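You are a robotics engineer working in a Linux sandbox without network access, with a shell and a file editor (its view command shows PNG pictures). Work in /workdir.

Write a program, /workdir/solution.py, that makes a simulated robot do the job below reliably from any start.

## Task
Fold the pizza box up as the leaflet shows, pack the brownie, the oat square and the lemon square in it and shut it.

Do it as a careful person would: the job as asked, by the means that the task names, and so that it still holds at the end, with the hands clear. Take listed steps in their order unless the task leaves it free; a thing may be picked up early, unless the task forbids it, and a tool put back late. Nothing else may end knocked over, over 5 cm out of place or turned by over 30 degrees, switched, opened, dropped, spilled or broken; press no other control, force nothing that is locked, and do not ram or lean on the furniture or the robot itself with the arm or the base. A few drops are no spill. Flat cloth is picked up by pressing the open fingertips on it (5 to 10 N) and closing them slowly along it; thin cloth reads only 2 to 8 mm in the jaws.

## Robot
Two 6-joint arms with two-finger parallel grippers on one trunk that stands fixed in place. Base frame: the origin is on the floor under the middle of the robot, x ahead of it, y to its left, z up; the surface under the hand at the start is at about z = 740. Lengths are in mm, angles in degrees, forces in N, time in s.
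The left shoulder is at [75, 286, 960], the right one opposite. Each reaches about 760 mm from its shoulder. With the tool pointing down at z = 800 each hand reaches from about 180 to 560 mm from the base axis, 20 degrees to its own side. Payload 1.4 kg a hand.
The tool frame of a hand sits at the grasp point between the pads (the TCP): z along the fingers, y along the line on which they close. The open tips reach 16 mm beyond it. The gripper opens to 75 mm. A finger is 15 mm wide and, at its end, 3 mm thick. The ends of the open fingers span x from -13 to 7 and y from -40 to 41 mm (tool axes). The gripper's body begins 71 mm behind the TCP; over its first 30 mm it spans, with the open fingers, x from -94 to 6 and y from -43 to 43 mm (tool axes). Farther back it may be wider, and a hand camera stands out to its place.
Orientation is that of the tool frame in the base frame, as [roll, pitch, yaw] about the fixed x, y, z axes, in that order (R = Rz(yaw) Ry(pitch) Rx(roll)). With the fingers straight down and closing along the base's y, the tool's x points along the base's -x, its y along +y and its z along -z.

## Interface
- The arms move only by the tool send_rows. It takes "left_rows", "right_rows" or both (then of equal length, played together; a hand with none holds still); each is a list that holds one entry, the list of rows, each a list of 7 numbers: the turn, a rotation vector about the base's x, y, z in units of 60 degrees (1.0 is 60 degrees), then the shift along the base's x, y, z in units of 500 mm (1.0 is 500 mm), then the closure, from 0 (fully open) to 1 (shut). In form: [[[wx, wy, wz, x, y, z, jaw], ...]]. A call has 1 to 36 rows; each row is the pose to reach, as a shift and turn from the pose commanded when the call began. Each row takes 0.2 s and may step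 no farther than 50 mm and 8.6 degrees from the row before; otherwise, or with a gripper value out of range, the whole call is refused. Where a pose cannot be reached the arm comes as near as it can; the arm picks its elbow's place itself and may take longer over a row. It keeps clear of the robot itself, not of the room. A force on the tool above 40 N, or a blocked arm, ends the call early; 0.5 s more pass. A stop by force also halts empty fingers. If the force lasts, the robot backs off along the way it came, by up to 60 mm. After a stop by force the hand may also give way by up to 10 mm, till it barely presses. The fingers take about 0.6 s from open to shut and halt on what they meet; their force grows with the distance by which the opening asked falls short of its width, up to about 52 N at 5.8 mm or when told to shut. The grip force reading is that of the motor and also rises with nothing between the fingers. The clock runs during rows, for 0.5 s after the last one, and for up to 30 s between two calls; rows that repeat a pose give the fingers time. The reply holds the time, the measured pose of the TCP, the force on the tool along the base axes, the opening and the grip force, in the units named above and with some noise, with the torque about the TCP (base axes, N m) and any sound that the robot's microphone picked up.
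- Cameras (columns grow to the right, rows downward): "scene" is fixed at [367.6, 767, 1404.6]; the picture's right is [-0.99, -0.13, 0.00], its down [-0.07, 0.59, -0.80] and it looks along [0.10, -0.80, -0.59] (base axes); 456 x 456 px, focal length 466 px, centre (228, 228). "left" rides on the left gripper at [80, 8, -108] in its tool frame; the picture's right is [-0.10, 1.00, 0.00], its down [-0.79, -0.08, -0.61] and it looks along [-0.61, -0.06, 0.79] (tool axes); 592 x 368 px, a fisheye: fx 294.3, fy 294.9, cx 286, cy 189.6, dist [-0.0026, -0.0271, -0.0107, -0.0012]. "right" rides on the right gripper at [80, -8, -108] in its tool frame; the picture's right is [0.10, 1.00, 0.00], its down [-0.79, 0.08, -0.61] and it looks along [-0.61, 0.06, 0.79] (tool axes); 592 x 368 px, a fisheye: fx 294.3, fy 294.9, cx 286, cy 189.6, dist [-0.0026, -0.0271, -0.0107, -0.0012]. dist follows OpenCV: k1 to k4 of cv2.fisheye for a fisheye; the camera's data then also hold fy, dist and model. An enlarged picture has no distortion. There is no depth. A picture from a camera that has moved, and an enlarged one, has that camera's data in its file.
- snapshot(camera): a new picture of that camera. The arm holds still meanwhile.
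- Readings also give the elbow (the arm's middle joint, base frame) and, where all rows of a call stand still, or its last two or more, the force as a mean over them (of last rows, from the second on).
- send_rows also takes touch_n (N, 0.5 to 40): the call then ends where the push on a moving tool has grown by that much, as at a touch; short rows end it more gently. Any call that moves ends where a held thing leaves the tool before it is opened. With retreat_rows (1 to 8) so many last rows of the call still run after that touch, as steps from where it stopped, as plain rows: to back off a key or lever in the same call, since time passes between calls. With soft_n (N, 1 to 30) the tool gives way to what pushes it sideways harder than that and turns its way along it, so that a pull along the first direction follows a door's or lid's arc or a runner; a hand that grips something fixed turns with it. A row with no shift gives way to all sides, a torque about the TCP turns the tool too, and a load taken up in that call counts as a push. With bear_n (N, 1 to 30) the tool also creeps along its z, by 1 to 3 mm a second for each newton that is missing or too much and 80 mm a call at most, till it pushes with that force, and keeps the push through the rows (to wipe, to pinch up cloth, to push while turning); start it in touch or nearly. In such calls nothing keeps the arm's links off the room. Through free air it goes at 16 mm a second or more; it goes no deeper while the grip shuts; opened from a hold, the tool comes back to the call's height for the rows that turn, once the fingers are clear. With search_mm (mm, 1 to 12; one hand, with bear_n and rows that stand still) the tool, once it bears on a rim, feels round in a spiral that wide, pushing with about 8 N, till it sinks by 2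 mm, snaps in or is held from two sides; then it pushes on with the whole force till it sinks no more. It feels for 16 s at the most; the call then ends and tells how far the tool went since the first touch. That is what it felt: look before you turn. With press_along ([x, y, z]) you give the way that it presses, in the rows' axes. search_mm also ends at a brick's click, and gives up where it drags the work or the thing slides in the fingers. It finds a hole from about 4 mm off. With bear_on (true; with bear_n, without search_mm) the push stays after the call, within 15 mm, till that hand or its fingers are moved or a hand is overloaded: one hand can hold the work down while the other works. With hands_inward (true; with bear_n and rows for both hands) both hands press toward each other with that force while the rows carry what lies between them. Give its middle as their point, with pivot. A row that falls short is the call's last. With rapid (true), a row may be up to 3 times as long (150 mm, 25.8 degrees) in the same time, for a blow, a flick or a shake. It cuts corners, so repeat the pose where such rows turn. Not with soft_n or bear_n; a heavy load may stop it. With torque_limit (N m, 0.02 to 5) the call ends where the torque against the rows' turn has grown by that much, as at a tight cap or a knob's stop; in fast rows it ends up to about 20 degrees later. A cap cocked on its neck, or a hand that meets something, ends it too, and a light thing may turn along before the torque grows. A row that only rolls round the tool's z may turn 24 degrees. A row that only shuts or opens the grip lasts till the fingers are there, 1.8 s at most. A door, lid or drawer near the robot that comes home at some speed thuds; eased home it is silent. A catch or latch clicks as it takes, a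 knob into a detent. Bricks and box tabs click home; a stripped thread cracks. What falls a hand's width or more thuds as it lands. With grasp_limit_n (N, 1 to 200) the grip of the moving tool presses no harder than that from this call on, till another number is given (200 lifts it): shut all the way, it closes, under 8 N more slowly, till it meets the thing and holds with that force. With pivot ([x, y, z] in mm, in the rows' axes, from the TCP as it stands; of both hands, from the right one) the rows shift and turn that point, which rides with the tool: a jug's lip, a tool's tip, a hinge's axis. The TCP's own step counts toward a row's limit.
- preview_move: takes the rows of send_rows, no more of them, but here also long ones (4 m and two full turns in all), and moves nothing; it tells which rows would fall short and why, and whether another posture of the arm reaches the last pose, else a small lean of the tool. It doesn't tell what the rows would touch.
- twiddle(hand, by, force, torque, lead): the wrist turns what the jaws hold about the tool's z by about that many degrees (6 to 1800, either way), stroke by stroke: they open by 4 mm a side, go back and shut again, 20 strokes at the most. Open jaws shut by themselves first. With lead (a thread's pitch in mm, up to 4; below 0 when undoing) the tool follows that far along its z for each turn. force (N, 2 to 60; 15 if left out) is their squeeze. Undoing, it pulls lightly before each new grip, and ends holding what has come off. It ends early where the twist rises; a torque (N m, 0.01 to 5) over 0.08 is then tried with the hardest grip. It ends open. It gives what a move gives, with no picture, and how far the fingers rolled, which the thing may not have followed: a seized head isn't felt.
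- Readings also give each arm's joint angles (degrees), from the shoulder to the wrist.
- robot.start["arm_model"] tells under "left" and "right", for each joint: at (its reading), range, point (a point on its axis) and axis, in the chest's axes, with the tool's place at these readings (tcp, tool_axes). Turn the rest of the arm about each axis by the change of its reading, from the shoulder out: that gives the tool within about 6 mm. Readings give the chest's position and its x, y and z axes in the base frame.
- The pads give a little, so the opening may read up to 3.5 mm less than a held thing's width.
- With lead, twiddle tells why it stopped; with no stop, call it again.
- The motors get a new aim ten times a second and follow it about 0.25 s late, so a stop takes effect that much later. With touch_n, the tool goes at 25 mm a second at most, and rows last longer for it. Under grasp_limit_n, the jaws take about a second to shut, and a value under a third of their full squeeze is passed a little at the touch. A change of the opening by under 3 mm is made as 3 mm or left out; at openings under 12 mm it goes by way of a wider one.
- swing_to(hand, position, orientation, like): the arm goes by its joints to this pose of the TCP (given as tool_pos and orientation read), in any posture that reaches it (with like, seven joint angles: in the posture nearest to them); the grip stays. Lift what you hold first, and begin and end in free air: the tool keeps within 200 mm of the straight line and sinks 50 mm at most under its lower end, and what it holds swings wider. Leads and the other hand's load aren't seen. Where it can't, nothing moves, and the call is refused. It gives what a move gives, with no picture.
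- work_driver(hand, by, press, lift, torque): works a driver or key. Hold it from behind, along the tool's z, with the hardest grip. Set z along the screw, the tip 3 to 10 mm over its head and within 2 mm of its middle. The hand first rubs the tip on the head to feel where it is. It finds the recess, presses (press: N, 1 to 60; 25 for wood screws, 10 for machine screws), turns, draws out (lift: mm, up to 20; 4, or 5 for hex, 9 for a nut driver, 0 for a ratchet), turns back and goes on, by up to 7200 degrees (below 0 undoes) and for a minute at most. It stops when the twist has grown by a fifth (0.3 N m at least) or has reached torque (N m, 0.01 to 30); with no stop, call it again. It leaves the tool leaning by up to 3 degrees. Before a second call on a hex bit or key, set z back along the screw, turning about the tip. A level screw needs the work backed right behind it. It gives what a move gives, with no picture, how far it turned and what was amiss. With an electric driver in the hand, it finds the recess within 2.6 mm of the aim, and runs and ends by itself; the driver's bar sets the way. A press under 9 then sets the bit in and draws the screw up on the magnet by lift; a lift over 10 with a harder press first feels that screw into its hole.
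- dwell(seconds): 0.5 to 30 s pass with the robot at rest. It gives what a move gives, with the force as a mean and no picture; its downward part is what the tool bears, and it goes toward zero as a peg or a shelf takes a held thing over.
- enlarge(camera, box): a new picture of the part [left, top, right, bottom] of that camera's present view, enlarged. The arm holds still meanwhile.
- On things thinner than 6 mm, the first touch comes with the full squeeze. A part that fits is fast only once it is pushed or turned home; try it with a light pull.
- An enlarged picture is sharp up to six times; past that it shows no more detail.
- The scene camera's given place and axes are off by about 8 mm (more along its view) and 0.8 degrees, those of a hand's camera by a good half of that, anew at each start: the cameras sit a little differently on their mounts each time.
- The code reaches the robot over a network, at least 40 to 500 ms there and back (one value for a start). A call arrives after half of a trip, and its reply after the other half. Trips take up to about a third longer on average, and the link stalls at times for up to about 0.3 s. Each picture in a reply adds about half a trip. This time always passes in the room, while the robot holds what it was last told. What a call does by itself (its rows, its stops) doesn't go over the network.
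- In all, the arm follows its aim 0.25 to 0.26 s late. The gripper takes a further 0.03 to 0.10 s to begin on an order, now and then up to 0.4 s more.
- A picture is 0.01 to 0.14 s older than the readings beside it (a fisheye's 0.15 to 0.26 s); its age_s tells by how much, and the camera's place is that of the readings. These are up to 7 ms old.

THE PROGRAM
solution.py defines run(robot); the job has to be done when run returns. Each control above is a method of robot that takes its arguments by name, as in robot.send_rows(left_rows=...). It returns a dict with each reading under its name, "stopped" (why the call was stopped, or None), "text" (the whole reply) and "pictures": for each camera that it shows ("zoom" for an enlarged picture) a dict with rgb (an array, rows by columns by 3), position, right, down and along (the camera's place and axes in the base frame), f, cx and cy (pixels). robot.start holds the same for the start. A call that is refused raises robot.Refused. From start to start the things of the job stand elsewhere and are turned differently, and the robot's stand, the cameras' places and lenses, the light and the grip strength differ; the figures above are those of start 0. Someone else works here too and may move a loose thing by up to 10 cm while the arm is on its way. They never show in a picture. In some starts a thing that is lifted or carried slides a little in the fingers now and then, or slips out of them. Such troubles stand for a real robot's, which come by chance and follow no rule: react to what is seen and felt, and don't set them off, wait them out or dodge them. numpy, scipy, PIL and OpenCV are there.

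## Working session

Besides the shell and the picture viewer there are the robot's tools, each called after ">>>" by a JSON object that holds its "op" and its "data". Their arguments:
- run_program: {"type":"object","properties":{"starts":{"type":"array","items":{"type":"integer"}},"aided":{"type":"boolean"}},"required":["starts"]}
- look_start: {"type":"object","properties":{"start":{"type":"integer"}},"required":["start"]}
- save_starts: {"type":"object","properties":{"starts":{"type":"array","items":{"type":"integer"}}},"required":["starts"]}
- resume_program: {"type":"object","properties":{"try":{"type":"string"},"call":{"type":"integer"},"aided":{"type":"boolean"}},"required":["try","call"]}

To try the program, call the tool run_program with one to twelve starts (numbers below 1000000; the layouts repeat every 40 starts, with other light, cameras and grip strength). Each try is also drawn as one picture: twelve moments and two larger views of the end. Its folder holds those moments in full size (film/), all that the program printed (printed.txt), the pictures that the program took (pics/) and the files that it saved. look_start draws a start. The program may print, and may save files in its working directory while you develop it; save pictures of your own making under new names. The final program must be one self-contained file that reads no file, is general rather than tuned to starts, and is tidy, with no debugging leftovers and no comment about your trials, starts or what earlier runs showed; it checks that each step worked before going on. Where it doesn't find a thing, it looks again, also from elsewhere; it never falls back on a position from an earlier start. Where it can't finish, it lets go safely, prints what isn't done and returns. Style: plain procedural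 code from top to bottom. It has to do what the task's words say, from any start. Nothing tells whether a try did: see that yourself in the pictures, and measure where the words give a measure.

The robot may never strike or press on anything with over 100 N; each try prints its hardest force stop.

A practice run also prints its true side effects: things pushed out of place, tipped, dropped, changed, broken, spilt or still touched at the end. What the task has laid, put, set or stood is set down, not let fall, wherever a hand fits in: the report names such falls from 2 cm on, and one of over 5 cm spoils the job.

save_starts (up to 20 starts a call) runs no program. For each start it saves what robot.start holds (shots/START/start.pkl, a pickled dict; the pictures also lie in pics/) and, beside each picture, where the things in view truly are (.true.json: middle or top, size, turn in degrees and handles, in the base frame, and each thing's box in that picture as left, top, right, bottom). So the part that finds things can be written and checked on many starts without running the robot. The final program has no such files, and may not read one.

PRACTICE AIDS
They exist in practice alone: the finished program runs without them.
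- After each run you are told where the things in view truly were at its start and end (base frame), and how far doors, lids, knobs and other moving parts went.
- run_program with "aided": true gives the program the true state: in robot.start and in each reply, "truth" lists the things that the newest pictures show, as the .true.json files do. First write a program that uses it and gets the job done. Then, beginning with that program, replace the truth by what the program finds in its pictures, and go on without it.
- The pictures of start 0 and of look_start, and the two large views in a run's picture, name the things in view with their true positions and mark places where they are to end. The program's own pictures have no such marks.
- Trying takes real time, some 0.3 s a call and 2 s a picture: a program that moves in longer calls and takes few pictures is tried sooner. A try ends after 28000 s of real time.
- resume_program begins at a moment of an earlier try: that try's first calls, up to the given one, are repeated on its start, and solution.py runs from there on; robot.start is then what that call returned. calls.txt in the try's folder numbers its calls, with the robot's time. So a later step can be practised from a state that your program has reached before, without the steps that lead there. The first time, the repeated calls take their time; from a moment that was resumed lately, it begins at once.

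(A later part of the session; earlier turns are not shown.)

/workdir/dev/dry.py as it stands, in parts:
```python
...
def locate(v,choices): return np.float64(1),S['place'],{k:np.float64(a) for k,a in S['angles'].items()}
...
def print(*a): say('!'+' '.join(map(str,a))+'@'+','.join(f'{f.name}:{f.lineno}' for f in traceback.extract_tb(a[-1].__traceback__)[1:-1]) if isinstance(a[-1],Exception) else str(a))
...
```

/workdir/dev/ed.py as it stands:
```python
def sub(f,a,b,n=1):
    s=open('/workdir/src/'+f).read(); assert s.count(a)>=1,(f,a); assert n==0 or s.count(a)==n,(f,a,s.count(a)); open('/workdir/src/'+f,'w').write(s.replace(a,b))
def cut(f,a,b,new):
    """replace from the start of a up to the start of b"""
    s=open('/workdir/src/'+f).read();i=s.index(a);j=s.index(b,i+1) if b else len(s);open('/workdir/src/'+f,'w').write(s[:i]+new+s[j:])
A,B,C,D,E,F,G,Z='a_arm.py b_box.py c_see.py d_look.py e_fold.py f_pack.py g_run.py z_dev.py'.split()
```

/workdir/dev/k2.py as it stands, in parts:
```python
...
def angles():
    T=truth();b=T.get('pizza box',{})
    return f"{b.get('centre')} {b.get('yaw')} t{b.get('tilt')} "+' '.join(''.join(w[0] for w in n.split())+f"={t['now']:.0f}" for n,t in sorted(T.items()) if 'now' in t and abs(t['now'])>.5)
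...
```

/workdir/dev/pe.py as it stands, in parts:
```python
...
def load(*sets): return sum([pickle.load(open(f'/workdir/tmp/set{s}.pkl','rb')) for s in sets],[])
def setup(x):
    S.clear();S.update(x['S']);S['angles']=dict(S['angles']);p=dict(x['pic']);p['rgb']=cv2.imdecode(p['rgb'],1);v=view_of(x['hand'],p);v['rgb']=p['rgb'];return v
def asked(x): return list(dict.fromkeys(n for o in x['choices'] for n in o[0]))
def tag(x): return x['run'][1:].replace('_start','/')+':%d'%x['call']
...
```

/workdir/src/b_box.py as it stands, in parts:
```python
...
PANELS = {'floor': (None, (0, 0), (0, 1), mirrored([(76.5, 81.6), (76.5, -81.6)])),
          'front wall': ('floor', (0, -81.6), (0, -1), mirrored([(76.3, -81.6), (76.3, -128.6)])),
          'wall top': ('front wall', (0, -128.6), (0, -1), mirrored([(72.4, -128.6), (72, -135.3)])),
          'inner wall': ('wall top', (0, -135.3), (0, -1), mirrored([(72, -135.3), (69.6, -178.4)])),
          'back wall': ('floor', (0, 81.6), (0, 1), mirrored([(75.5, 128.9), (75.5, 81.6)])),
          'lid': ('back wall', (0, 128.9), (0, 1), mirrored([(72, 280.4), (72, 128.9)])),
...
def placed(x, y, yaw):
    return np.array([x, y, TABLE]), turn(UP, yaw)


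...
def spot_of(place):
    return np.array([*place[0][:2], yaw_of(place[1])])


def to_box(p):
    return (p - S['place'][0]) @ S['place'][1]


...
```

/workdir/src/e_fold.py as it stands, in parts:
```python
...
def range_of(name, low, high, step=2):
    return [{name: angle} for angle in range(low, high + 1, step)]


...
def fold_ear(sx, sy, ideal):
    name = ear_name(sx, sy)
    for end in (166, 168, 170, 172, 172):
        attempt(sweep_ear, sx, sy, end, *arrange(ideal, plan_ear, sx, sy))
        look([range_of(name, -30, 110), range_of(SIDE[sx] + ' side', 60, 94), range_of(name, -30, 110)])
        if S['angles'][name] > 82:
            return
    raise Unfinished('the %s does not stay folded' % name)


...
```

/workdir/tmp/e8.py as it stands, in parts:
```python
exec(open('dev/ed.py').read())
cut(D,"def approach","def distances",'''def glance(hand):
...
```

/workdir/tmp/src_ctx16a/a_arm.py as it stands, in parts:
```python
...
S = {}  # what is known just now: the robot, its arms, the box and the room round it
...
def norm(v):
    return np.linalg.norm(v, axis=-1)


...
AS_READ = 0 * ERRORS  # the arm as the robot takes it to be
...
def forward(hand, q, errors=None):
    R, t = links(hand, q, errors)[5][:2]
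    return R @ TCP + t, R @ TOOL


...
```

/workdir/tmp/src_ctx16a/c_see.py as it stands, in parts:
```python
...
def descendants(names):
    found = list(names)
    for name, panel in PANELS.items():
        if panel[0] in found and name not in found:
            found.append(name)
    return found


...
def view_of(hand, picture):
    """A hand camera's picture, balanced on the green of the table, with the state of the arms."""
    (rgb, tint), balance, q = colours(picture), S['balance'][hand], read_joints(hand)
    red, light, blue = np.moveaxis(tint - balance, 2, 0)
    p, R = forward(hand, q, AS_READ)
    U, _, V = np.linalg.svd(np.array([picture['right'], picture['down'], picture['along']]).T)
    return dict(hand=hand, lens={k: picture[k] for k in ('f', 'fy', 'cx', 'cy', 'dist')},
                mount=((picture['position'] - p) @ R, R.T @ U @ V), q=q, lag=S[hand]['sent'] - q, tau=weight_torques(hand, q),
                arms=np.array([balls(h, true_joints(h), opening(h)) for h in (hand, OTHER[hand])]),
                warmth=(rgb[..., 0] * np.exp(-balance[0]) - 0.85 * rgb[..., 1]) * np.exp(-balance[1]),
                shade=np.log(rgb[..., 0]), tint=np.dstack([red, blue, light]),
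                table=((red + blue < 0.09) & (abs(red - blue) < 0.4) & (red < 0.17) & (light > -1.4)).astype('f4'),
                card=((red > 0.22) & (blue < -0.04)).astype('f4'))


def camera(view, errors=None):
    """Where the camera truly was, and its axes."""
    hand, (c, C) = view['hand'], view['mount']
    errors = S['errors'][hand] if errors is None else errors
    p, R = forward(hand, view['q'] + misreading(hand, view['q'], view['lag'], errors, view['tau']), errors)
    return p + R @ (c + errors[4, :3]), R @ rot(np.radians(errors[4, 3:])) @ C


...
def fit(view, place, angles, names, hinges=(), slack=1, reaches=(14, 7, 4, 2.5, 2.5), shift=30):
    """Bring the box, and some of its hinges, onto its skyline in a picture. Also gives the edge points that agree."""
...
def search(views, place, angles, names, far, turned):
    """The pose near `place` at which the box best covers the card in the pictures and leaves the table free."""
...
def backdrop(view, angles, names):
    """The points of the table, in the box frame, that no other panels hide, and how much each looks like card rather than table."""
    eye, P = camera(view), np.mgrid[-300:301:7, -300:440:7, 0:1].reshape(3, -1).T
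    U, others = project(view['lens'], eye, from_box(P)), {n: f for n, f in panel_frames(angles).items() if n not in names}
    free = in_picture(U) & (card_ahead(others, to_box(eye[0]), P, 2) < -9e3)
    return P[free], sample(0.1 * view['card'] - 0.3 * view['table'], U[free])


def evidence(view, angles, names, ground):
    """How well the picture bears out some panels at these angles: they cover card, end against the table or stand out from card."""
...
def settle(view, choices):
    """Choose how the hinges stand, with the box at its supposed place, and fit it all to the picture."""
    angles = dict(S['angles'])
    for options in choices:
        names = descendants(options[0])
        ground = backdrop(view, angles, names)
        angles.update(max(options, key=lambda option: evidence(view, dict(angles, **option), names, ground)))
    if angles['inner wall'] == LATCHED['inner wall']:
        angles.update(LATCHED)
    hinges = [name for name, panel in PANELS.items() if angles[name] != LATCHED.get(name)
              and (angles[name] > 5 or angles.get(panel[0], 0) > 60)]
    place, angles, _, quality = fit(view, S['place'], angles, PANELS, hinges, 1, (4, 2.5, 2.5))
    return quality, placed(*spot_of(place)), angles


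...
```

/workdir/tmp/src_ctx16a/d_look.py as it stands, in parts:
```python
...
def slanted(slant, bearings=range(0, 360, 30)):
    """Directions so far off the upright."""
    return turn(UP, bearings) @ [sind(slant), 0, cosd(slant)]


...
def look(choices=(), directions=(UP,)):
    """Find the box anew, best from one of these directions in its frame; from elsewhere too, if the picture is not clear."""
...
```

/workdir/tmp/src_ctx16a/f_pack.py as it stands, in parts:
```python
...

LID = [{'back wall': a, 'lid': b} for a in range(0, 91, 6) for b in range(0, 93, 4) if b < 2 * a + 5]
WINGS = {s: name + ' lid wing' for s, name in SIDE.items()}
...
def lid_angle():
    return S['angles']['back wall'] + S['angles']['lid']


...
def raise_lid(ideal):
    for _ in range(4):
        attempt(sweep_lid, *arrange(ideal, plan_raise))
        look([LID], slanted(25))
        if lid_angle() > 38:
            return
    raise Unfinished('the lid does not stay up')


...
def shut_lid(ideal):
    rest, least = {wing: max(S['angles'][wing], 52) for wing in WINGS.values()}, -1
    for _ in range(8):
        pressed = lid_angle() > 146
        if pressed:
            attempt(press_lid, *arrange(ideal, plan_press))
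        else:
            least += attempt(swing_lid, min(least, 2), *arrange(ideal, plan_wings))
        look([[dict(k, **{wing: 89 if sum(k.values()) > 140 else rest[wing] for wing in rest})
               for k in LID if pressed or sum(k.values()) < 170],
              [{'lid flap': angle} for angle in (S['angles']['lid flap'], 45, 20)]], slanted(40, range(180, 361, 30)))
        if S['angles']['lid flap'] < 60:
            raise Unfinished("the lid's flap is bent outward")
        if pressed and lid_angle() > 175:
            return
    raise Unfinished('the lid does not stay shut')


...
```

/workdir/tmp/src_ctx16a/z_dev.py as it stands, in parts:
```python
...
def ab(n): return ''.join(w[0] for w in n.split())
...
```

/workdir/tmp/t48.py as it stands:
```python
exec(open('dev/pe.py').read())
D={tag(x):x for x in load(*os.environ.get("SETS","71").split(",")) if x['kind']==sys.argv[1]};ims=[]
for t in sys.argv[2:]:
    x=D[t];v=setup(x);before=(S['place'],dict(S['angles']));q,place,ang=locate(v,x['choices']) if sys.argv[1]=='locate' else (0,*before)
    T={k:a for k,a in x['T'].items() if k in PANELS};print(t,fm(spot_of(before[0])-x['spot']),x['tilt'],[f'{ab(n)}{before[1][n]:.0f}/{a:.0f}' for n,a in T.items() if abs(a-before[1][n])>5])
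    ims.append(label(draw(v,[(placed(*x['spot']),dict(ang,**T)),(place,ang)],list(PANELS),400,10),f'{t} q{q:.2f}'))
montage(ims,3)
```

```bash
cd /workdir; grep -h "BAD" runs/073_start*/out.txt | wc -l; for s in 41 42 43 44 46 47 50 51 52 54; do grep "look BAD" runs/073_start$s/out.txt | sed "s/^/$s /; s/|.*//" | cut -c1-120; done
```

```text
73
41 191 look BAD l q0.80 d-1,0,1 rs88/85 rfe2/86 
41 392 look BAD l q0.50 d17,0,1 lf106/84 llw58/54 
41 423 look BAD l q0.81 d1,-0,-0 bw42/36 l0/8 lf107/84 
41 458 look BAD l q0.75 d-1,0,1 bw42/36 l0/8 lf107/84 
41 505 look BAD l q0.78 d1,2,-0 bw40/34 l0/7 lf106/84 
41 539 look BAD l q0.72 d-2,-1,2 bw40/35 l17/22 lf106/89 llw56/56 rlw62/65 
41 547 look BAD l q0.72 d-1,2,0 bw39/35 l19/22 lf106/89 llw57/56 rlw66/65 
41 573 look BAD l q0.71 d-2,1,1 bw33/36 l25/22 lf106/89 llw57/56 rlw61/70 
41 599 look BAD r q0.71 d2,3,-1 bw46/38 l20/28 lf105/89 llw56/56 rlw67/71 
41 618 look BAD r q0.79 d-1,0,-1 bw34/32 l26/26 lf106/89 llw57/56 rlw63/70 
41 640 look BAD l q0.66 d-0,0,1 bw46/42 l26/30 lf108/86 llw55/56 rlw61/75 
41 652 look BAD l q0.56 d-5,1,1 bw39/42 l28/30 lf108/86 llw56/56 rlw63/75 
41 676 look BAD l q0.41 d-18,-12,2 bw43/43 l25/30 lf45/84 llw57/56 rlw60/77 
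41 678 look BAD l q0.47 d-8,-5,0 bw30/43 l39/30 lf109/84 llw56/56 rlw61/77 
41 681 look BAD r q0.68 d0,2,-1 bw48/43 l24/30 lf108/84 llw57/56 rlw66/77 
41 684 look BAD r q0.69 d1,3,-1 bw50/43 l23/30 lf109/84 llw58/56 rlw60/77 
42 349 look BAD l q0.33 d16,1,0 lf104/80 rlw60/59 
42 351 look BAD l q0.36 d14,-3,1 lf101/80 rlw60/59 
42 355 look BAD r q0.31 d3,-1,0 lf102/80 rlw66/59 
42 357 look BAD r q0.52 d15,0,1 lf103/80 rlw66/59 
42 380 look BAD l q0.50 d21,-4,1 lf109/78 llw56/55 rlw65/59 
42 410 look BAD l q0.68 d1,-2,-0 bw43/36 l0/10 lf109/79 
42 421 look BAD r q0.71 d0,-0,-1 bw44/36 l0/10 lf109/79 
42 506 look BAD l q0.63 d-2,-4,-1 bw85/76 l76/71 lf109/79 llw89/87 rbe84/89 rlw89/87 
42 517 look BAD l q0.70 d-3,-2,0 bw91/76 l76/76 lf43/78 llw89/87 rbe83/90 rlw90/87 
43 169 look BAD r q0.84 d-0,1,0 ls86/87 lfe94/89 
43 225 look BAD r q0.85 d-1,-0,-0 rs92/87 rbe90/88 
43 293 look BAD l q0.71 d2,-0,0 lf73/65 
43 334 look BAD l q0.71 d-0,0,-1 rlw62/57 
43 382 look BAD l q0.81 d-1,1,-1 bw42/36 l4/9 
43 393 look BAD r q0.62 d-1,3,-0 bw89/36 l82/9 
44 170 look BAD r q0.85 d0,0,-0 ls85/85 lfe96/90 
44 276 look BAD l q0.69 d1,-1,-0 lf2/7 
44 355 look BAD l q0.52 d1,-1,0 rlw62/57 
44 384 look BAD l q0.37 d17,-3,1 lf109/84 llw56/51 
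44 410 look BAD l q0.74 d1,0,-1 bw43/35 l0/9 lf103/84 
44 422 look BAD l q0.78 d0,-0,1 bw42/35 l0/9 lf103/84 
44 447 look BAD l q0.75 d-0,-1,0 bw42/35 l0/9 lf103/84 
44 515 look BAD r q0.73 d3,-1,0 bw42/34 l0/9 lf103/84 
44 551 look BAD l q0.67 d-1,-1,-1 bw87/87 l71/73 lf103/84 llw89/87 rlw89/87 
44 559 look BAD r q0.70 d0,1,-0 bw90/88 l76/77 lf103/84 llw89/87 rlw89/87 
44 574 look BAD l q0.70 d-0,1,0 bw91/88 l86/87 lf20/31 llw89/88 rlw89/88 
46 387 look BAD l q0.81 d-1,0,-0 llw62/56 
46 411 look BAD l q0.76 d0,2,-1 bw42/36 l4/10 
47 466 look BAD l q0.54 d13,-0,0 lf103/86 llw64/56 
47 497 look BAD l q0.75 d3,-2,-0 wt84/79 bw41/34 l0/9 lf102/86 
47 578 look BAD r q0.82 d-0,0,-0 wt84/79 bw91/89 l71/72 lf101/86 lbe79/90 llw89/87 rbe79/90 rlw89/87 
50 57 look BAD l q0.86 d-2,-1,0 ls-4/3 
50 202 look BAD r q0.81 d1,-0,-0 ls86/86 lfe96/88 
50 308 look BAD l q0.82 d1,0,-0 lf10/2 
50 407 look BAD l q0.67 d1,-1,-0 rlw68/62 
50 431 look BAD l q0.77 d-1,0,-0 llw64/56 rlw68/62 
50 455 look BAD l q0.78 d0,1,-1 wt84/79 bw41/36 l4/9 llw62/56 
50 466 look BAD r q0.72 d-1,2,-1 wt84/79 bw43/36 l0/9 llw61/56 
50 560 look BAD l q0.73 d-3,0,-1 wt84/79 bw91/90 l88/92 lf97/103 lbe83/90 llw89/88 rbe84/90 rlw89/88 
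51 171 look BAD l q0.79 d0,-1,0 rs86/83 rfe2/86 
51 185 look BAD l q0.57 d0,0,-0 rs85/83 rfe3/91 
51 228 look BAD r q0.78 d0,0,-0 lfe80/85 rs82/81 rbe-10/-17 
51 448 look BAD l q0.61 d13,-2,-0 lf104/84 llw54/56 
51 479 look BAD l q0.68 d2,2,-1 wt84/76 iw96/103 bw43/36 l0/9 lf104/84 
51 491 look BAD l q0.74 d0,-0,-0 wt84/76 iw96/103 bw43/36 l0/9 lf104/84 
51 567 look BAD l q0.61 d-3,-1,-2 wt84/76 iw96/103 bw89/89 l72/71 lf105/85 llw89/87 rlw89/87 
51 580 look BAD l q0.77 d-2,-1,-0 wt84/76 iw96/103 bw92/89 l86/88 lf18/11 lbe83/90 llw89/88 rlw89/88 
52 138 look BAD l q0.82 d-1,6,0 rs-4/5 
52 236 look BAD l q0.79 d-0,-1,-0 rs86/86 rfe2/85 
52 250 look BAD l q0.71 d1,-0,0 rs86/83 rfe2/90 
52 352 look BAD l q0.80 d1,1,0 lf19/8 
52 570 look BAD l q0.83 d1,-0,-0 wt84/79 bw90/79 l72/71 lf104/103 llw89/88 rlw89/87 
54 132 look BAD l q0.52 d-3,3,-0 rs71/74 rfe-20/-0 rbe0/-0 
54 264 look BAD l q0.82 d1,0,0 wt84/93 iw96/86 lf10/1 
54 376 look BAD l q0.73 d-1,2,0 wt84/90 iw96/89 bw43/36 l0/9 
54 388 look BAD l q0.78 d-2,1,1 wt84/90 iw96/89 bw40/36 l4/9 
54 434 look BAD r q0.79 d-0,3,-0 wt84/90 iw96/89 bw43/35 l0/9 
```

```bash
cd /workdir; cat dev/pe.py tmp/mkset.py; cat tmp/t47.py; ls -la tmp/set*.pkl; df -h /workdir | tail -1
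```

```text
# perception evaluation helpers
import os
os.environ['OMP_NUM_THREADS']=os.environ['OPENBLAS_NUM_THREADS']='1'
exec(open('/workdir/dev/env.py').read());cv2.setNumThreads(1)
def load(*sets): return sum([pickle.load(open(f'/workdir/tmp/set{s}.pkl','rb')) for s in sets],[])
def setup(x):
    S.clear();S.update(x['S']);S['angles']=dict(S['angles']);p=dict(x['pic']);p['rgb']=cv2.imdecode(p['rgb'],1);v=view_of(x['hand'],p);v['rgb']=p['rgb'];return v
def asked(x): return list(dict.fromkeys(n for o in x['choices'] for n in o[0]))
def tag(x): return x['run'][1:].replace('_start','/')+':%d'%x['call']
def draw(v,states,names,size=400,pad=25):
    eye=camera(v);fr=panel_frames(states[0][1]);P=np.vstack([np.c_[np.array(PANELS[n][3]),np.full(len(PANELS[n][3]),1.5)]@fr[n][0].T+fr[n][1] for n in names])
    U=project(v['lens'],eye,P@states[0][0][1].T+states[0][0][0]);c=(U.min(0)+U.max(0))/2;r=(U.max(0)-U.min(0)).max()/2+pad;k=size/2/r
    M=np.array([[k,0,size/2-k*c[0]],[0,k,size/2-k*c[1]]]);im=cv2.warpAffine(np.clip(v['rgb']*(200/np.percentile(v['rgb'],97)),0,255).astype('u1'),M,(size,size),flags=cv2.INTER_CUBIC)[...,::-1].copy()
    for (place,ang),col in zip(states,((0,255,0),(0,0,255))):
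        for u in edges(v,eye,place,ang,names)['U']: cv2.circle(im,tuple(int(t) for t in M@[*u,1]),1,col,-1)
    return im
def montage(ims,cols,f='/workdir/tmp/a.png'):
    ims=ims+[0*ims[0]]*(-len(ims)%cols);cv2.imwrite(f,np.vstack([np.hstack(ims[i:i+cols]) for i in range(0,len(ims),cols)]))
def label(im,t): cv2.putText(im,t,(3,14),0,.45,(255,255,255),1);return im
exec(open('dev/env.py').read())
import os
D=[]
for d in sorted(sum([glob.glob(f'runs/{r}_start*') for r in sys.argv[2:]],[])):
    run=d.split('/')[1]
    if not os.path.exists(d+'/views.pkl'): continue
    L,V=openrun(run);bal=S['balance'];gauge=S.get('gauge',0)
    for v in V:
        if v['kind'] not in('locate','glance') or v['call']>len(L) or not L[v['call']-1][1].get('pictures'): continue
        n=v['call'];r=L[n-1][1];h=list(r['pictures'])[0];T=v['truth'];b=T.get('pizza box')
        if not b: continue
        reply={k:x for k,x in [x[1] for x in L[:n] if 'left_tool_pos' in x[1]][-1].items() if k not in('truth','text')}
        st={k:x for k,x in v['state'].items() if k in('left','right','errors','place','angles','step','edge','margin','cameras')}
        D.append(dict(run=run,call=n,kind=v['kind'],hand=h,pic=r['pictures'][h],S=dict(st,reply=reply,balance=bal),choices=v.get('choices',()),
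          T={k:t['now'] for k,t in T.items() if 'now' in t},spot=np.array([*b['centre'][:2],b['yaw']])+gauge,tilt=b.get('tilt',0)))
pickle.dump(D,open(sys.argv[1],'wb'));print(len(D),sum(x['kind']=='locate' for x in D))
# evaluate locate: t47.py key part nparts [overrides]
exec(open('dev/pe.py').read())
keys=sys.argv[1].split(',');part,parts=int(sys.argv[2]),int(sys.argv[3]);exec(' '.join(sys.argv[4:]))
D=[x for x in load(*os.environ.get("SETS","71").split(",")) if x['kind']=='locate' and x['tilt']<3 and any(k in (asked(x)+['none'])[0] for k in keys)][part::parts];t=time.time();R={};bad=[]
for x in D:
    v=setup(x);N=asked(x);ch=x['choices'];k=[k for k in keys if k in (N+['none'])[0]][0]
    if k=='front wall': ch=[FRONT]
    if k=='back wall': ch=LIDS if 'LIDS' in globals() else [LID] if len(N)==2 else ch
    if k=='ear' and 'ear_choices' in globals(): ch=ear_choices(N[0])
    q,place,ang=locate(v,ch);T=x['T'];d=spot_of(place)-x['spot']
    e=[ang[N[0]]-T[N[0]]] if N else [0]
    if k=='front wall': e+=[sum(ang[n]-T[n] for n in N[1:])/3]
    if k=='back wall': e=[sum(ang[n]-T[n] for n in N[:2]),e[0]/2]
    if k=='ear': e+=[ang[N[1]]-T[N[1]]]
    R.setdefault(k,[]).append(e+[norm(d[:2]),100*q])
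    if max(map(abs,e))>(6 if not N or T[N[0]]>25 else 10) or q<=.5 or norm(d[:2])>9: bad.append(f'{tag(x)} q{q:.2f} d{norm(d[:2]):.0f} '+' '.join(f'{ang[n]:.0f}/{T[n]:.0f}' for n in N[:3]))
for k,r in R.items(): print(k,len(r),' | '.join(fm(v) for v in np.percentile(r,[0,10,50,90,100],0).T))
print('  '+'; '.join(bad),f'({time.time()-t:.0f}s)')
-rw-r--r-- 1 agent agent 283196245 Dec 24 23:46 tmp/set61.pkl
-rw-r--r-- 1 agent agent 272104379 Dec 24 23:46 tmp/set70.pkl
-rw-r--r-- 1 agent agent 289190242 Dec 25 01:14 tmp/set71.pkl
/dev/vda        252G  7.8G   74G  10% /
```

```bash
cd /workdir; timeout 300 python3 tmp/mkset.py tmp/set73.pkl 073; SETS=73 timeout 200 python3 tmp/t48.py locate 73/41:191 73/51:171 73/51:185 73/52:236 73/52:250 73/43:393
```

```text
882 408
73/41:191 -1,1,1 0 ['rfe-14/86']
73/51:171 0,-1,-0 0 ['rfe-17/86']
73/51:185 1,0,0 0 ['rfe2/91']
73/52:236 -2,2,0 0 ['rfe-13/85']
73/52:250 0,0,0 0 ['rfe2/90']
73/43:393 -1,1,-1 0 ['bw42/36']
```

View /workdir/tmp/a.png

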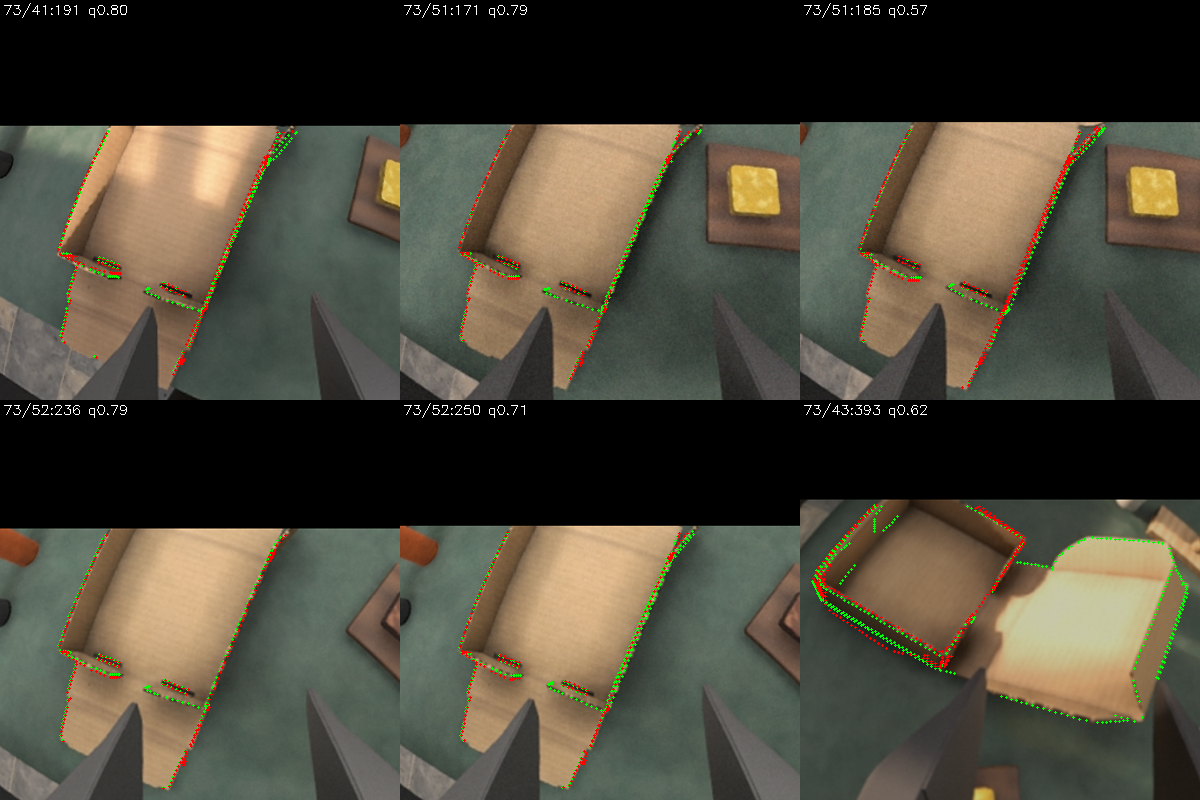

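```bash
cd /workdir; cat > tmp/t90.py <<'E'
exec(open('dev/pe.py').read())
D=[x for x in load(sys.argv[1]) if x['kind']=='locate' and x['tilt']<3 and asked(x) and 'ear' in asked(x)[0]]
for x in D:
    v=setup(x);n=asked(x)[0];T={k:a for k,a in x['T'].items() if k in PANELS};sx=1 if 'right' in n else -1;sy=1 if 'back' in n else -1
    S['place']=placed(*x['spot']);S['angles'].update(T)
    S['place']=placed(*spot_of(fit(v,S['place'],S['angles'],PANELS,reaches=(6,3,2.5))[0]))
    g=backdrop(v,S['angles'],[n]);A=np.arange(-30,111,2);ev=np.array([evidence(v,dict(S['angles'],**{n:a}),[n],g) for a in A])
    near=abs(A-T[n])<8;far=abs(A-T[n])>20;d=to_box(camera(v)[0])-[sx*60,sy*78,25];d/=norm(d)
    print(ab(n),f'{T[n]:.0f} in{-sx*d[0]:.2f} mid{-sy*d[1]:.2f} m{ev[near].max()-ev[far].max():.1f} e{A[near][ev[near].argmax()]-T[n]:.0f}')
E
(timeout 500 python3 tmp/t90.py 73 > tmp/o1 & timeout 500 python3 tmp/t90.py 71 > tmp/o2; wait); cat tmp/o1 tmp/o2 | awk '$2>60' | sed 's/^[lr]//' | sort -k1,1 -k4.4n | paste - - - | cut -c1-130
```

```text
be 84 in-0.04 mid0.27 m2.4 e2	be 84 in-0.06 mid0.28 m3.5 e4	be 84 in0.05 mid0.48 m4.4 e-2
be 84 in0.07 mid0.49 m5.6 e-2	be 84 in0.11 mid0.18 m4.1 e2	be 84 in0.13 mid0.20 m5.1 e0
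be 84 in0.17 mid0.35 m4.6 e2	be 84 in0.17 mid0.36 m4.0 e-0	be 84 in0.40 mid0.19 m6.3 e2
be 85 in-0.08 mid0.22 m3.3 e3	be 85 in-0.40 mid0.36 m3.2 e1	be 85 in0.02 mid0.47 m4.5 e1
be 85 in0.05 mid0.08 m4.0 e3	be 85 in0.05 mid0.47 m4.2 e1	be 85 in0.06 mid0.09 m4.1 e1
be 85 in0.12 mid0.20 m2.3 e3	be 85 in0.14 mid0.19 m4.9 e3	be 85 in0.14 mid0.39 m5.1 e1
be 85 in0.19 mid0.31 m4.0 e3	be 85 in0.21 mid0.49 m4.9 e1	be 85 in0.43 mid0.19 m6.5 e1
be 86 in-0.20 mid0.32 m1.5 e2	be 86 in0.13 mid0.22 m4.9 e2	be 86 in0.19 mid0.32 m4.1 e2
be 87 in-0.05 mid0.30 m3.9 e1	be 87 in0.12 mid0.39 m4.7 e1	be 87 in0.13 mid0.33 m4.8 e3
be 87 in0.13 mid0.38 m3.3 e-1	be 88 in-0.19 mid0.37 m2.2 e-0	be 88 in0.12 mid0.22 m5.7 e2
be 88 in0.13 mid0.39 m4.5 e2	be 88 in0.14 mid0.20 m3.5 e2	be 88 in0.26 mid0.23 m6.6 e-0
be 90 in0.18 mid0.34 m3.4 e2	be 90 in0.18 mid0.40 m4.1 e-2	fe 80 in0.01 mid0.31 m3.8 e-2
fe 83 in-0.01 mid0.30 m1.8 e-5	fe 84 in-0.02 mid0.27 m2.8 e4	fe 84 in0.04 mid0.10 m2.9 e-2
fe 85 in-0.02 mid-0.25 m2.8 e5	fe 85 in-0.15 mid0.12 m-0.6 e-1	fe 85 in0.11 mid0.09 m3.0 e1
fe 85 in0.13 mid0.12 m3.8 e-1	fe 85 in0.30 mid0.15 m4.2 e-1	fe 85 in0.49 mid0.11 m1.5 e-1
fe 86 in-0.01 mid0.32 m1.7 e-2	fe 86 in-0.01 mid0.32 m4.0 e-2	fe 86 in-0.06 mid0.04 m1.0 e2
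fe 86 in-0.14 mid0.13 m1.4 e-2	fe 86 in-0.15 mid0.04 m-0.5 e0	fe 86 in-0.15 mid0.14 m0.9 e-2
fe 86 in0.10 mid0.13 m4.1 e-2	fe 86 in0.13 mid0.10 m4.4 e0	fe 86 in0.15 mid0.16 m3.4 e-0
fe 86 in0.27 mid0.11 m2.3 e0	fe 86 in0.32 mid0.23 m3.2 e-2	fe 87 in-0.03 mid0.13 m1.4 e-3
fe 87 in0.04 mid0.23 m5.1 e-3	fe 87 in0.05 mid0.14 m3.1 e-3	fe 87 in0.08 mid0.23 m4.1 e-3
fe 87 in0.11 mid0.09 m4.1 e1	fe 87 in0.11 mid0.17 m5.0 e1	fe 87 in0.34 mid0.22 m3.9 e-3
fe 88 in0.09 mid0.11 m2.5 e-2	fe 88 in0.11 mid0.10 m4.7 e0	fe 88 in0.15 mid-0.13 m2.8 e8
fe 88 in0.28 mid0.29 m5.8 e-2	fe 89 in0.13 mid0.23 m5.7 e-1	fe 89 in0.45 mid0.01 m3.9 e-1
fe 89 in0.83 mid-0.10 m5.4 e5	fe 90 in-0.14 mid0.13 m1.7 e-0	fe 90 in0.12 mid-0.12 m5.1 e6
fe 90 in0.51 mid0.16 m3.9 e-2	fe 91 in-0.12 mid0.14 m0.7 e-3	fe 91 in0.08 mid0.15 m7.3 e-3
fe 93 in-0.13 mid0.12 m1.2 e-1	fe 94 in-0.13 mid0.14 m0.4 e-2	
```

```bash
cd /workdir; cat > tmp/t91.py <<'E'
exec(open('dev/pe.py').read())
D={tag(x):x for x in load('73') if x['kind']=='locate'}
x=D['73/43:393'];v=setup(x);T={k:a for k,a in x['T'].items() if k in PANELS};print(S['angles'],T)
names=descendants(['back wall'])
for pl in (S['place'],placed(*x['spot'])):
  S['place']=pl;g=backdrop(v,S['angles'],names)
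  print([ (o,round(evidence(v,dict(S['angles'],**{'back wall':o[0],'lid':o[1]}),names,g),1)) for o in ((36,8),(42,4),(36,12),(30,16),(90,80),(90,88))])
r=sorted([(round(evidence(v,dict(S['angles'],**o),names,g),1),*o.values()) for o in LID])[::-1];print(r[:8])
print(locate(v,[[k for k in LID if sum(k.values())<100]]))
cv2.imwrite('tmp/a.png',np.vstack([np.hstack([v['rgb'][...,::-1],np.dstack([v['card']*255,v['table']*255,0*v['card']])]),np.hstack([np.dstack([np.clip(v['warmth']*100,0,255)]*3),np.dstack([np.clip(v['tint'][...,0]*400,0,255)]*3)])]).astype('u1'))
E
timeout 200 python3 tmp/t91.py | cut -c1-700
```

```text
{'floor': 0, 'front wall': 89.4, 'wall top': 84, 'inner wall': 96, 'back wall': np.float64(41.5134365750416), 'lid': 4, 'lid flap': np.float64(101.49293741953346), 'left side': 89.5, 'left front ear': 90, 'left back ear': np.float64(85.4113581893594), 'left lid wing': np.float64(57.76766749213778), 'right side': 89.5, 'right front ear': 90, 'right back ear': np.float64(88.34140510945066), 'right lid wing': np.float64(58.06260994499804)} {'front wall': 89.5, 'right side': 89.3, 'wall top': 79.0, 'right front ear': 89.6, 'inner wall': 99.9, 'left side': 88.8, 'left front ear': 89.6, 'back wall': 36.4, 'right back ear': 88.3, 'left back ear': 87.1, 'lid': 8.9, 'right lid wing': 56.4, 'left lid 
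[((36, 8), np.float64(-21.8)), ((42, 4), np.float64(-15.6)), ((36, 12), np.float64(-24.7)), ((30, 16), np.float64(-27.5)), ((90, 80), np.float64(-2.8)), ((90, 88), np.float64(-10.9))]
[((36, 8), np.float64(-23.2)), ((42, 4), np.float64(-18.3)), ((36, 12), np.float64(-20.5)), ((30, 16), np.float64(-26.8)), ((90, 80), np.float64(-0.5)), ((90, 88), np.float64(-10.5))]
[(np.float64(-0.5), 90, 80), (np.float64(-4.4), 90, 36), (np.float64(-5.0), 90, 76), (np.float64(-6.3), 84, 80), (np.float64(-6.9), 90, 84), (np.float64(-7.1), 84, 84), (np.float64(-8.1), 90, 40), (np.float64(-8.2), 90, 44)]
(np.float64(0.7135922330097088), (array([344.3, 195.8, 740. ]), array([[-0.,  1.,  0.],
       [-1., -0.,  0.],
       [ 0.,  0.,  1.]])), {'floor': 0, 'front wall': 89.4, 'wall top': 84, 'inner wall': 96, 'back wall': np.float64(88.29200934549431), 'lid': np.float64(-0.19711079011903831), 'lid flap': np.float64(101.49293741953346), 'left side': 89.5, 'left front ear': 90, 'left back ear': np.float64(85.4113581893594), 'left lid wing': np.float64(57.76766749213778), 'right side': 89.5, 'right front ear': 90, 'right back ear': np.float64(88.34140510945066), 'right lid wing': np.float64(58.01889974627882)})
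```

View /workdir/tmp/a.png

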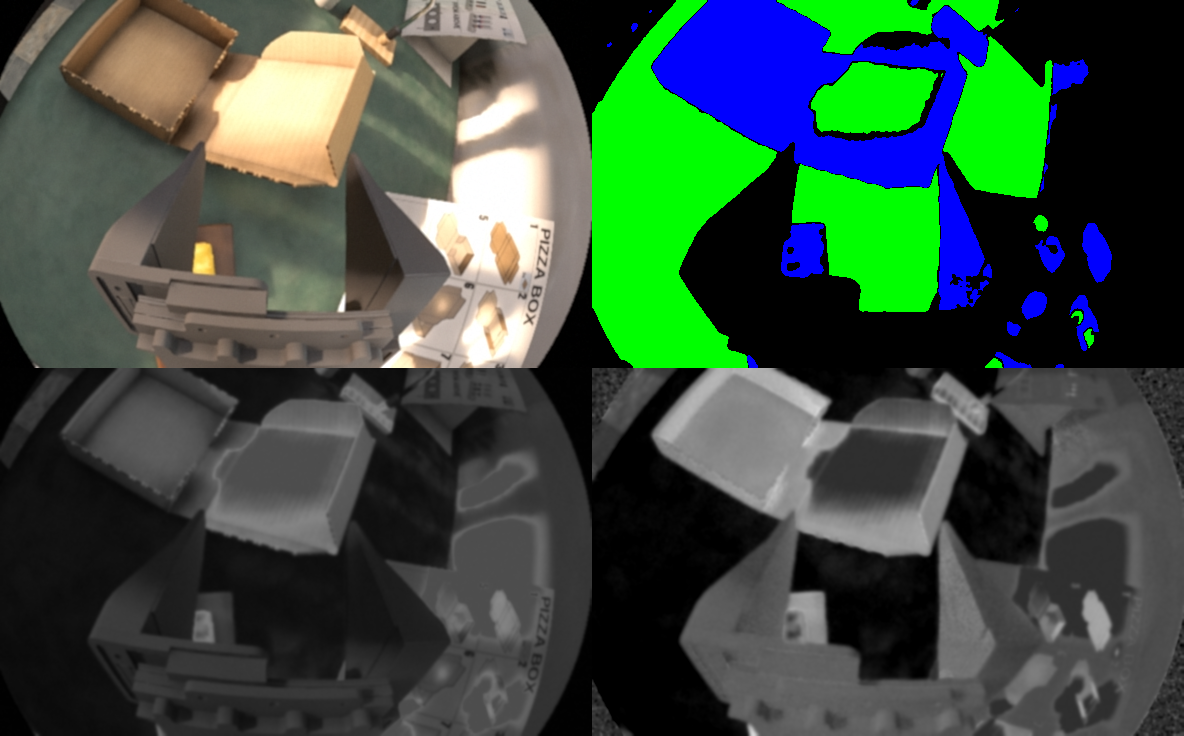

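```bash
cd /workdir; cat > tmp/e1.py <<'E'
exec(open('dev/ed.py').read())
sub(C,"""    p, R = forward(hand, q, AS_READ)
    U, _, V =""","""    (p, R), glare = forward(hand, q, AS_READ), rgb[..., 0] > 248
    U, _, V =""")
sub(C,"(red < 0.17) & (light > -1.4)).astype('f4')","(red < 0.17) & (light > -1.4) & ~glare).astype('f4')")
sub(C,"card=((red > 0.22) & (blue < -0.04))","card=(((red > 0.22) | glare) & (blue < -0.04))")
sub(C,"(angles[name] > 5 or angles.get","(angles[name] > 12 or angles.get")
sub(E,"""range_of(name, -30, 110)])
        if S['angles'][name] > 82""","""range_of(name, -30, 110)],
             [(-0.27 * sx, -0.27 * sy, 0.92)])
        if S['angles'][name] > 82""")
sub(F,"for b in range(0, 93, 4) if b < 2 * a + 5]","for b in range(0, 93, 4) if a / 5 <= b < 2 * a + 5]\nOPEN_LID = [k for k in LID if sum(k.values()) < 80]")
sub(F,"look([LID], slanted(25))","look([OPEN_LID], slanted(25))",0)
sub(F,"if S['angles']['lid flap'] < 60:","if S['angles']['lid flap'] < 60 and lid_angle() > 172:")
E
python3 tmp/e1.py; sed -i "s/\[LID\] if len(N)==2/[OPEN_LID] if len(N)==2/" tmp/t47.py; (SETS=73 timeout 500 python3 tmp/t47.py "back wall" 0 2 > tmp/o1 & SETS=73 timeout 500 python3 tmp/t47.py "back wall" 1 2 > tmp/o2; wait); cat tmp/o1 tmp/o2 | cut -c1-900
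for s in 41 42 43 44 46 47 50 51 52 54; do echo "== $s"; awk '/plan_wings/{f++} f==1' runs/073_start$s/out.txt | awk '/look/{exit} /\. l .* r /' | tail -n +2 | awk '{print $5,$10,$(NF-0)}' | tr '\n' ' ' | cut -c1-600; echo; done
```

```text
back wall 31 -5,-0,1,2,14 | -6,-1,1,2,6 | 0,1,2,4,10 | 47,63,76,82,84
  73/41:678 q0.47 d10 30/43 39/30 56/56; 73/42:506 q0.63 d5 85/76 76/71 89/87; 73/52:570 q0.83 d1 90/79 72/71 89/88 (123s)
back wall 31 -5,-3,0,1,16 | -2,-1,1,2,8 | 0,0,2,3,21 | 41,67,75,81,85
  73/41:676 q0.41 d21 43/43 25/30 57/56; 73/42:517 q0.70 d3 91/76 76/76 89/87 (126s)
== 41

== 42

== 43

== 44

== 46
e-7,3,-1 e11,3,-4 371,171,-89 e-3,0,-1 e4,1,-1 371,170,-89 e2,-1,-0 e0,-1,-1 rlw71 e-0,-3,-3 e-1,2,1 371,170,-89 e0,-3,-1 e2,-2,-1 rlw78 e0,-2,-1 e1,-2,-1 rlw89 e0,-0,1 e1,-2,-1 372,169,-89 e0,-0,1 e-1,-1,1 rlw91 e0,-1,2 e-1,-1,2 l15 e-1,1,2 e-3,1,3 rlw93 e-1,-2,-2 e-2,-3,3 l26 e-0,-3,-1 e-3,-0,4 l25 e2,-6,-6 e0,-2,0 rbe89 e2,-6,-3 e0,1,3 lf100 e2,-7,-1 e2,1,1 rlw95 e3,-7,0 e3,0,-1 l44 e5,-13,1 e5,-3,-6 rlw96 e5,-12,-1 e4,-6,-8 rlw94 e5,-12,-1 e4,-6,-8 357,166,-86 e-1,1,1 e-1,0,1 rlw88 

== 47
e-7,-0,-2 e11,1,-6 367,155,-90 e-5,2,-1 e6,1,-4 llw58 e1,0,-0 e2,-1,-3 rlw72 e1,-2,-2 e2,1,-2 366,153,-90 e1,-2,-2 e4,-1,-4 rlw81 e2,-1,-1 e3,-1,-4 rlw90 e2,-1,-1 e2,-1,-4 367,152,-90 e2,1,1 e1,-1,-3 rlw94 e2,-0,2 e-0,1,-1 l14 e2,-0,2 e-0,1,-1 rbe87 e2,-0,1 e0,-0,-1 l26 e2,-0,1 e1,-0,-1 bw67 e2,-2,-1 e1,1,-2 rbe89 e3,-4,-1 e2,1,-2 lbe89 e4,-4,0 e4,-1,-4 rlw98 e4,-10,-4 e5,-7,-9 l53 e5,-12,-4 e4,-8,-9 rlw99 e5,-10,-1 e0,-6,-5 rlw93 e3,-13,-5 e3,-7,-8 rlw99 e0,1,0 e-1,1,-1 rlw87 

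== 50

== 51
e-7,-3,-5 e8,1,-4 366,156,-91 e-3,0,-3 e5,1,-2 366,156,-91 e2,-1,-2 e2,-1,-2 rlw72 e2,-3,-4 e2,1,-2 366,155,-91 e1,-2,-3 e3,-0,-3 rlw78 e0,-1,-3 e2,1,-2 rlw90 e0,-1,-4 e2,1,-2 367,155,-91 e1,-1,-3 e-0,1,-0 rlw93 e0,-1,-1 e-0,0,1 l14 e0,-1,-1 e-1,-0,2 rlw94 e1,-1,-1 e-1,-1,3 l27 e1,-0,0 e-0,1,3 rbe88 e0,-3,-3 e-1,-2,0 rlw96 e1,-4,-3 e0,-1,1 rlw98 e2,-3,0 e1,-2,1 rlw103 e4,-6,-3 e2,-5,-4 rlw107 e5,-11,-2 e3,-9,-7 rlw104 e5,-12,-1 e1,-8,-4 l71 e4,-11,-3 e1,-8,-4 rlw110 e1,0,-3 e-1,1,-0 rlw87 

== 52

== 54
```

```bash
cd /workdir; cat > tmp/t92.py <<'E'
import sys,re
for s in sys.argv[2:]:
    rows=[];st={};n=0
    for l in open(f'runs/{sys.argv[1]}_start{s}/out.txt'):
        if '|' in l:
            tail=l.split('|')[-1].split()
            for w in tail[1:]:
                m=re.match(r'([a-z]+)(-?\d+)$',w)
                if m: st[m[1]]=int(m[2])
            if tail and ',' in tail[0]: st['p']=tail[0]
        m=re.search(r'\. l \S+ e(\S+) F(\S+) w\S+ r \S+ e(\S+) F(\S+)',l)
        if m: rows.append((m.groups(),dict(st)))
        elif rows and 'look' in l:
            n+=1
            if n<=2:
                print(s,'wings',rows[0][1]['llw'],rows[0][1]['rlw'],rows[0][1]['p'],'->',st['p'],'end',st['bw'],st['l'],'lf',st['lf'])
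                print('   ',' '.join(f"{r[1]['bw']+r[1]['l']}:{r[0][0].split(',')[0]}/{r[0][2].split(',')[0]},y{r[0][0].split(',')[1]}/{r[0][2].split(',')[1]},w{r[1]['llw']}/{r[1]['rlw']}" for r in rows[7:-1:2]+rows[-2:-1]))
            rows=[]
E
python3 tmp/t92.py 073 41 42 44 46 47 50 51 52 54
```

```text
41 wings 54 57 378,155,-90 -> 377,155,-87 end 35 22 lf 89
    41:2/-0,y-3/-1,w91/99 57:1/-2,y-1/-1,w94/101 81:2/-2,y-1/-3,w97/101 100:2/-3,y-5/-2,w94/105 108:5/-3,y-6/-5,w99/113 128:10/-5,y-15/-13,w98/113 128:10/-5,y-15/-13,w98/113
41 wings 56 65 377,155,-87 -> 378,145,-80 end 36 22 lf 89
    58:2/-3,y-3/-3,w91/108 75:1/-5,y-1/-3,w91/113 94:2/-5,y-4/-5,w91/116 104:6/-3,y-8/-7,w94/116 104:6/-3,y-9/-7,w91/119 105:10/-7,y-11/-15,w88/119
42 wings 55 59 380,152,-90 -> 380,150,-86 end 76 72 lf 78
    43:1/-1,y-1/1,w86/95 62:1/-2,y-2/-1,w86/95 83:1/-3,y-2/-3,w89/98 102:0/-4,y-1/-4,w89/99 108:2/-2,y-3/-7,w91/104 134:5/3,y-9/-12,w89/104 148:4/2,y-9/-10,w89/104 148:4/2,y-9/-10,w89/104
44 wings 51 57 374,150,-91 -> 384,153,-84 end 87 73 lf 84
    43:2/1,y-3/0,w90/94 61:1/-1,y-2/2,w90/97 84:2/-2,y-5/-2,w92/100 101:2/-1,y-6/-1,w92/100 112:4/0,y-7/-2,w92/107 141:5/2,y-12/-7,w92/107 151:8/-2,y-12/-11,w87/112
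46 wings 56 57 371,171,-89 -> 357,169,-87 end 90 69 lf 100
    46:0/1,y-0/-2,w79/89 64:0/-1,y-1/-1,w81/91 84:-1/-2,y-2/-3,w83/93 104:2/0,y-6/-2,w86/93 110:2/2,y-7/1,w86/95 137:5/5,y-13/-3,w86/96 150:5/4,y-12/-6,w86/94 150:5/4,y-12/-6,w86/94
47 wings 56 59 367,155,-90 -> 366,154,-88 end 89 72 lf 86
    42:2/2,y-1/-1,w86/90 62:2/-0,y-0/1,w90/94 84:2/0,y-0/-0,w92/94 102:2/1,y-2/1,w92/94 113:4/4,y-4/-1,w92/98 140:5/4,y-12/-8,w92/99 150:3/3,y-13/-7,w88/99 150:3/3,y-13/-7,w88/99
50 wings 56 62 364,153,-90 -> 384,151,-81 end 90 68 lf 98
    44:3/3,y-0/-2,w95/94 62:2/-0,y-1/-1,w97/98 84:2/-1,y-1/-1,w97/98 103:2/-1,y-6/-4,w97/98 106:3/0,y-6/-6,w97/103 128:6/-0,y-12/-11,w101/106 143:9/-5,y-10/-13,w88/95
51 wings 56 62 366,156,-91 -> 365,158,-86 end 89 71 lf 84
    46:0/2,y-1/1,w82/90 63:0/-0,y-1/0,w84/93 85:1/-1,y-1/-1,w86/94 104:0/-1,y-3/-2,w86/96 109:2/1,y-3/-2,w88/103 138:5/3,y-11/-9,w88/104 148:4/1,y-11/-8,w88/110 148:4/1,y-11/-8,w88/110
52 wings 60 57 362,70,-90 -> 369,67,-92 end 79 71 lf 103
    42:-1/-1,y-2/-1,w94/92 63:0/-3,y-1/-3,w96/95 85:0/-4,y-1/-4,w96/95 103:0/-3,y-6/-4,w96/93 112:0/-1,y-6/-4,w98/93 138:5/-0,y-12/-10,w117/88 150:1/-0,y-7/-7,w101/88 150:1/-0,y-7/-7,w101/88
54 wings 55 60 363,152,-90 -> 361,152,-86 end 89 72 lf 98
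    44:3/1,y-1/0,w87/90 62:2/-1,y-1/0,w89/92 84:2/-3,y-2/-1,w92/95 102:3/-1,y-5/-1,w92/95 109:4/2,y-5/-1,w95/100 136:6/2,y-12/-5,w98/104 148:4/2,y-11/-7,w88/104 148:4/2,y-11/-7,w88/104
```

```bash
cd /workdir; for s in 41 46; do awk '/plan_wings/{f++} f==1' runs/073_start$s/out.txt | grep -E '\. l .* r ' | head -21 | tail -12 | sed 's/  \. / /; s/ w[0-9.]*//g' | cut -c1-150; echo; done
```

```text
525  l -72,196,116 e2,-3,-3 F5,-1,1 r 72,196,116 e-0,-1,-1 F-4,-1,2 | 380,152,-89 
526  l -72,180,130 e2,-2,-3 F4,-1,2 r 72,180,130 e-2,-1,-0 F-7,1,-2 | 377,151,-89 bw39 llw94 l9 rlw101
527  l -72,156,145 e1,-1,-1 F5,-1,3 r 72,156,145 e-2,-1,0 F-8,2,-2 | 377,151,-89 bw48
528  l -72,130,154 e1,-1,-2 F4,-2,2 r 72,130,154 e-3,-1,1 F-8,2,-2 | 376,151,-88 bw55 l14
529  l -72,105,159 e2,-1,-1 F4,-3,1 r 72,105,159 e-2,-3,1 F-7,1,-2 | 376,151,-88 bw61 llw97 l20 rbe87
530  l -72,76,160 e1,-1,-1 F4,-3,1 r 72,76,160 e-4,-3,2 F-6,0,-2 | 375,151,-88 bw69 l22 rlw105
531  l -72,50,155 e2,-5,-4 F5,-1,-2 r 72,50,155 e-3,-2,1 F-5,-0,-3 | 375,151,-87 bw76 llw94 l24
532  l -72,24,146 e3,-5,-1 F5,-0,-1 r 72,24,146 e-2,-2,2 F-4,-2,-2 | 374,151,-87 rbe89
533  l -72,3,132 e5,-6,1 F7,1,-3 r 72,3,132 e-3,-5,1 F-1,-3,2 | 374,151,-87 llw99 l32 rlw113
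534  l -72,-11,115 e8,-12,-2 F6,0,-2 r 72,-11,115 e-2,-10,-3 F-2,-1,1 | 375,150,-87 llw102 l48
535  l -72,-22,96 e10,-15,1 F4,0,-2 r 72,-22,96 e-5,-13,-2 F0,-1,2 | 375,149,-86 llw98 l52
536  l -132,-38,130 e0,-0,-1 F-2,-1,1 r 132,-38,130 e-1,1,1 F3,-1,3 | 377,155,-87 llw56 rbe85

484  l -72,149,146 e0,-1,2 F5,-1,2 r 72,149,146 e-1,-1,2 F-9,2,-1 | 370,168,-89 bw49 l15
485  l -72,126,153 e-1,1,2 F4,-2,1 r 72,126,153 e-3,1,3 F-7,0,-1 | 370,168,-88 bw52 l22 rlw93
486  l -72,101,157 e-1,-2,-2 F5,-2,0 r 72,101,157 e-2,-3,3 F-8,2,-2 | 369,168,-88 bw58 llw83 l26
487  l -72,74,157 e-0,-3,-1 F5,-2,-2 r 72,74,157 e-3,-0,4 F-6,-0,-2 | 367,166,-86 bw69 l25
488  l -72,48,152 e2,-6,-6 F7,2,-3 r 72,48,152 e0,-2,0 F-9,2,-3 | 367,166,-86 bw79 llw86 rbe89
489  l -72,22,143 e2,-6,-3 F4,-1,0 r 72,22,143 e0,1,3 F-6,-1,-1 | 362,166,-84 l22 lf100
490  l -72,1,130 e2,-7,-1 F8,2,-4 r 72,1,130 e2,1,1 F-3,-3,1 | 358,167,-83 lbe90 l31 rlw95
491  l -72,-13,114 e3,-7,0 F8,2,-5 r 72,-13,114 e3,0,-1 F-4,-2,1 | 358,167,-83 l44
492  l -72,-23,95 e5,-13,1 F7,2,-4 r 72,-23,95 e5,-3,-6 F-3,-2,1 | 358,168,-83 l58 rlw96
493  l -72,-30,75 e5,-12,-1 F4,0,-1 r 72,-30,75 e4,-6,-8 F-3,-1,1 | 357,167,-86 l71 rlw94
494  l -72,-30,75 e5,-12,-1 F4,0,-1 r 72,-30,75 e4,-6,-8 F-4,-0,1 | 357,166,-86 
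496  l -126,-43,118 e-1,1,1 F-1,-1,1 r 132,-41,110 e-1,0,1 F3,-1,1 | 357,169,-87 l69 rlw88
```

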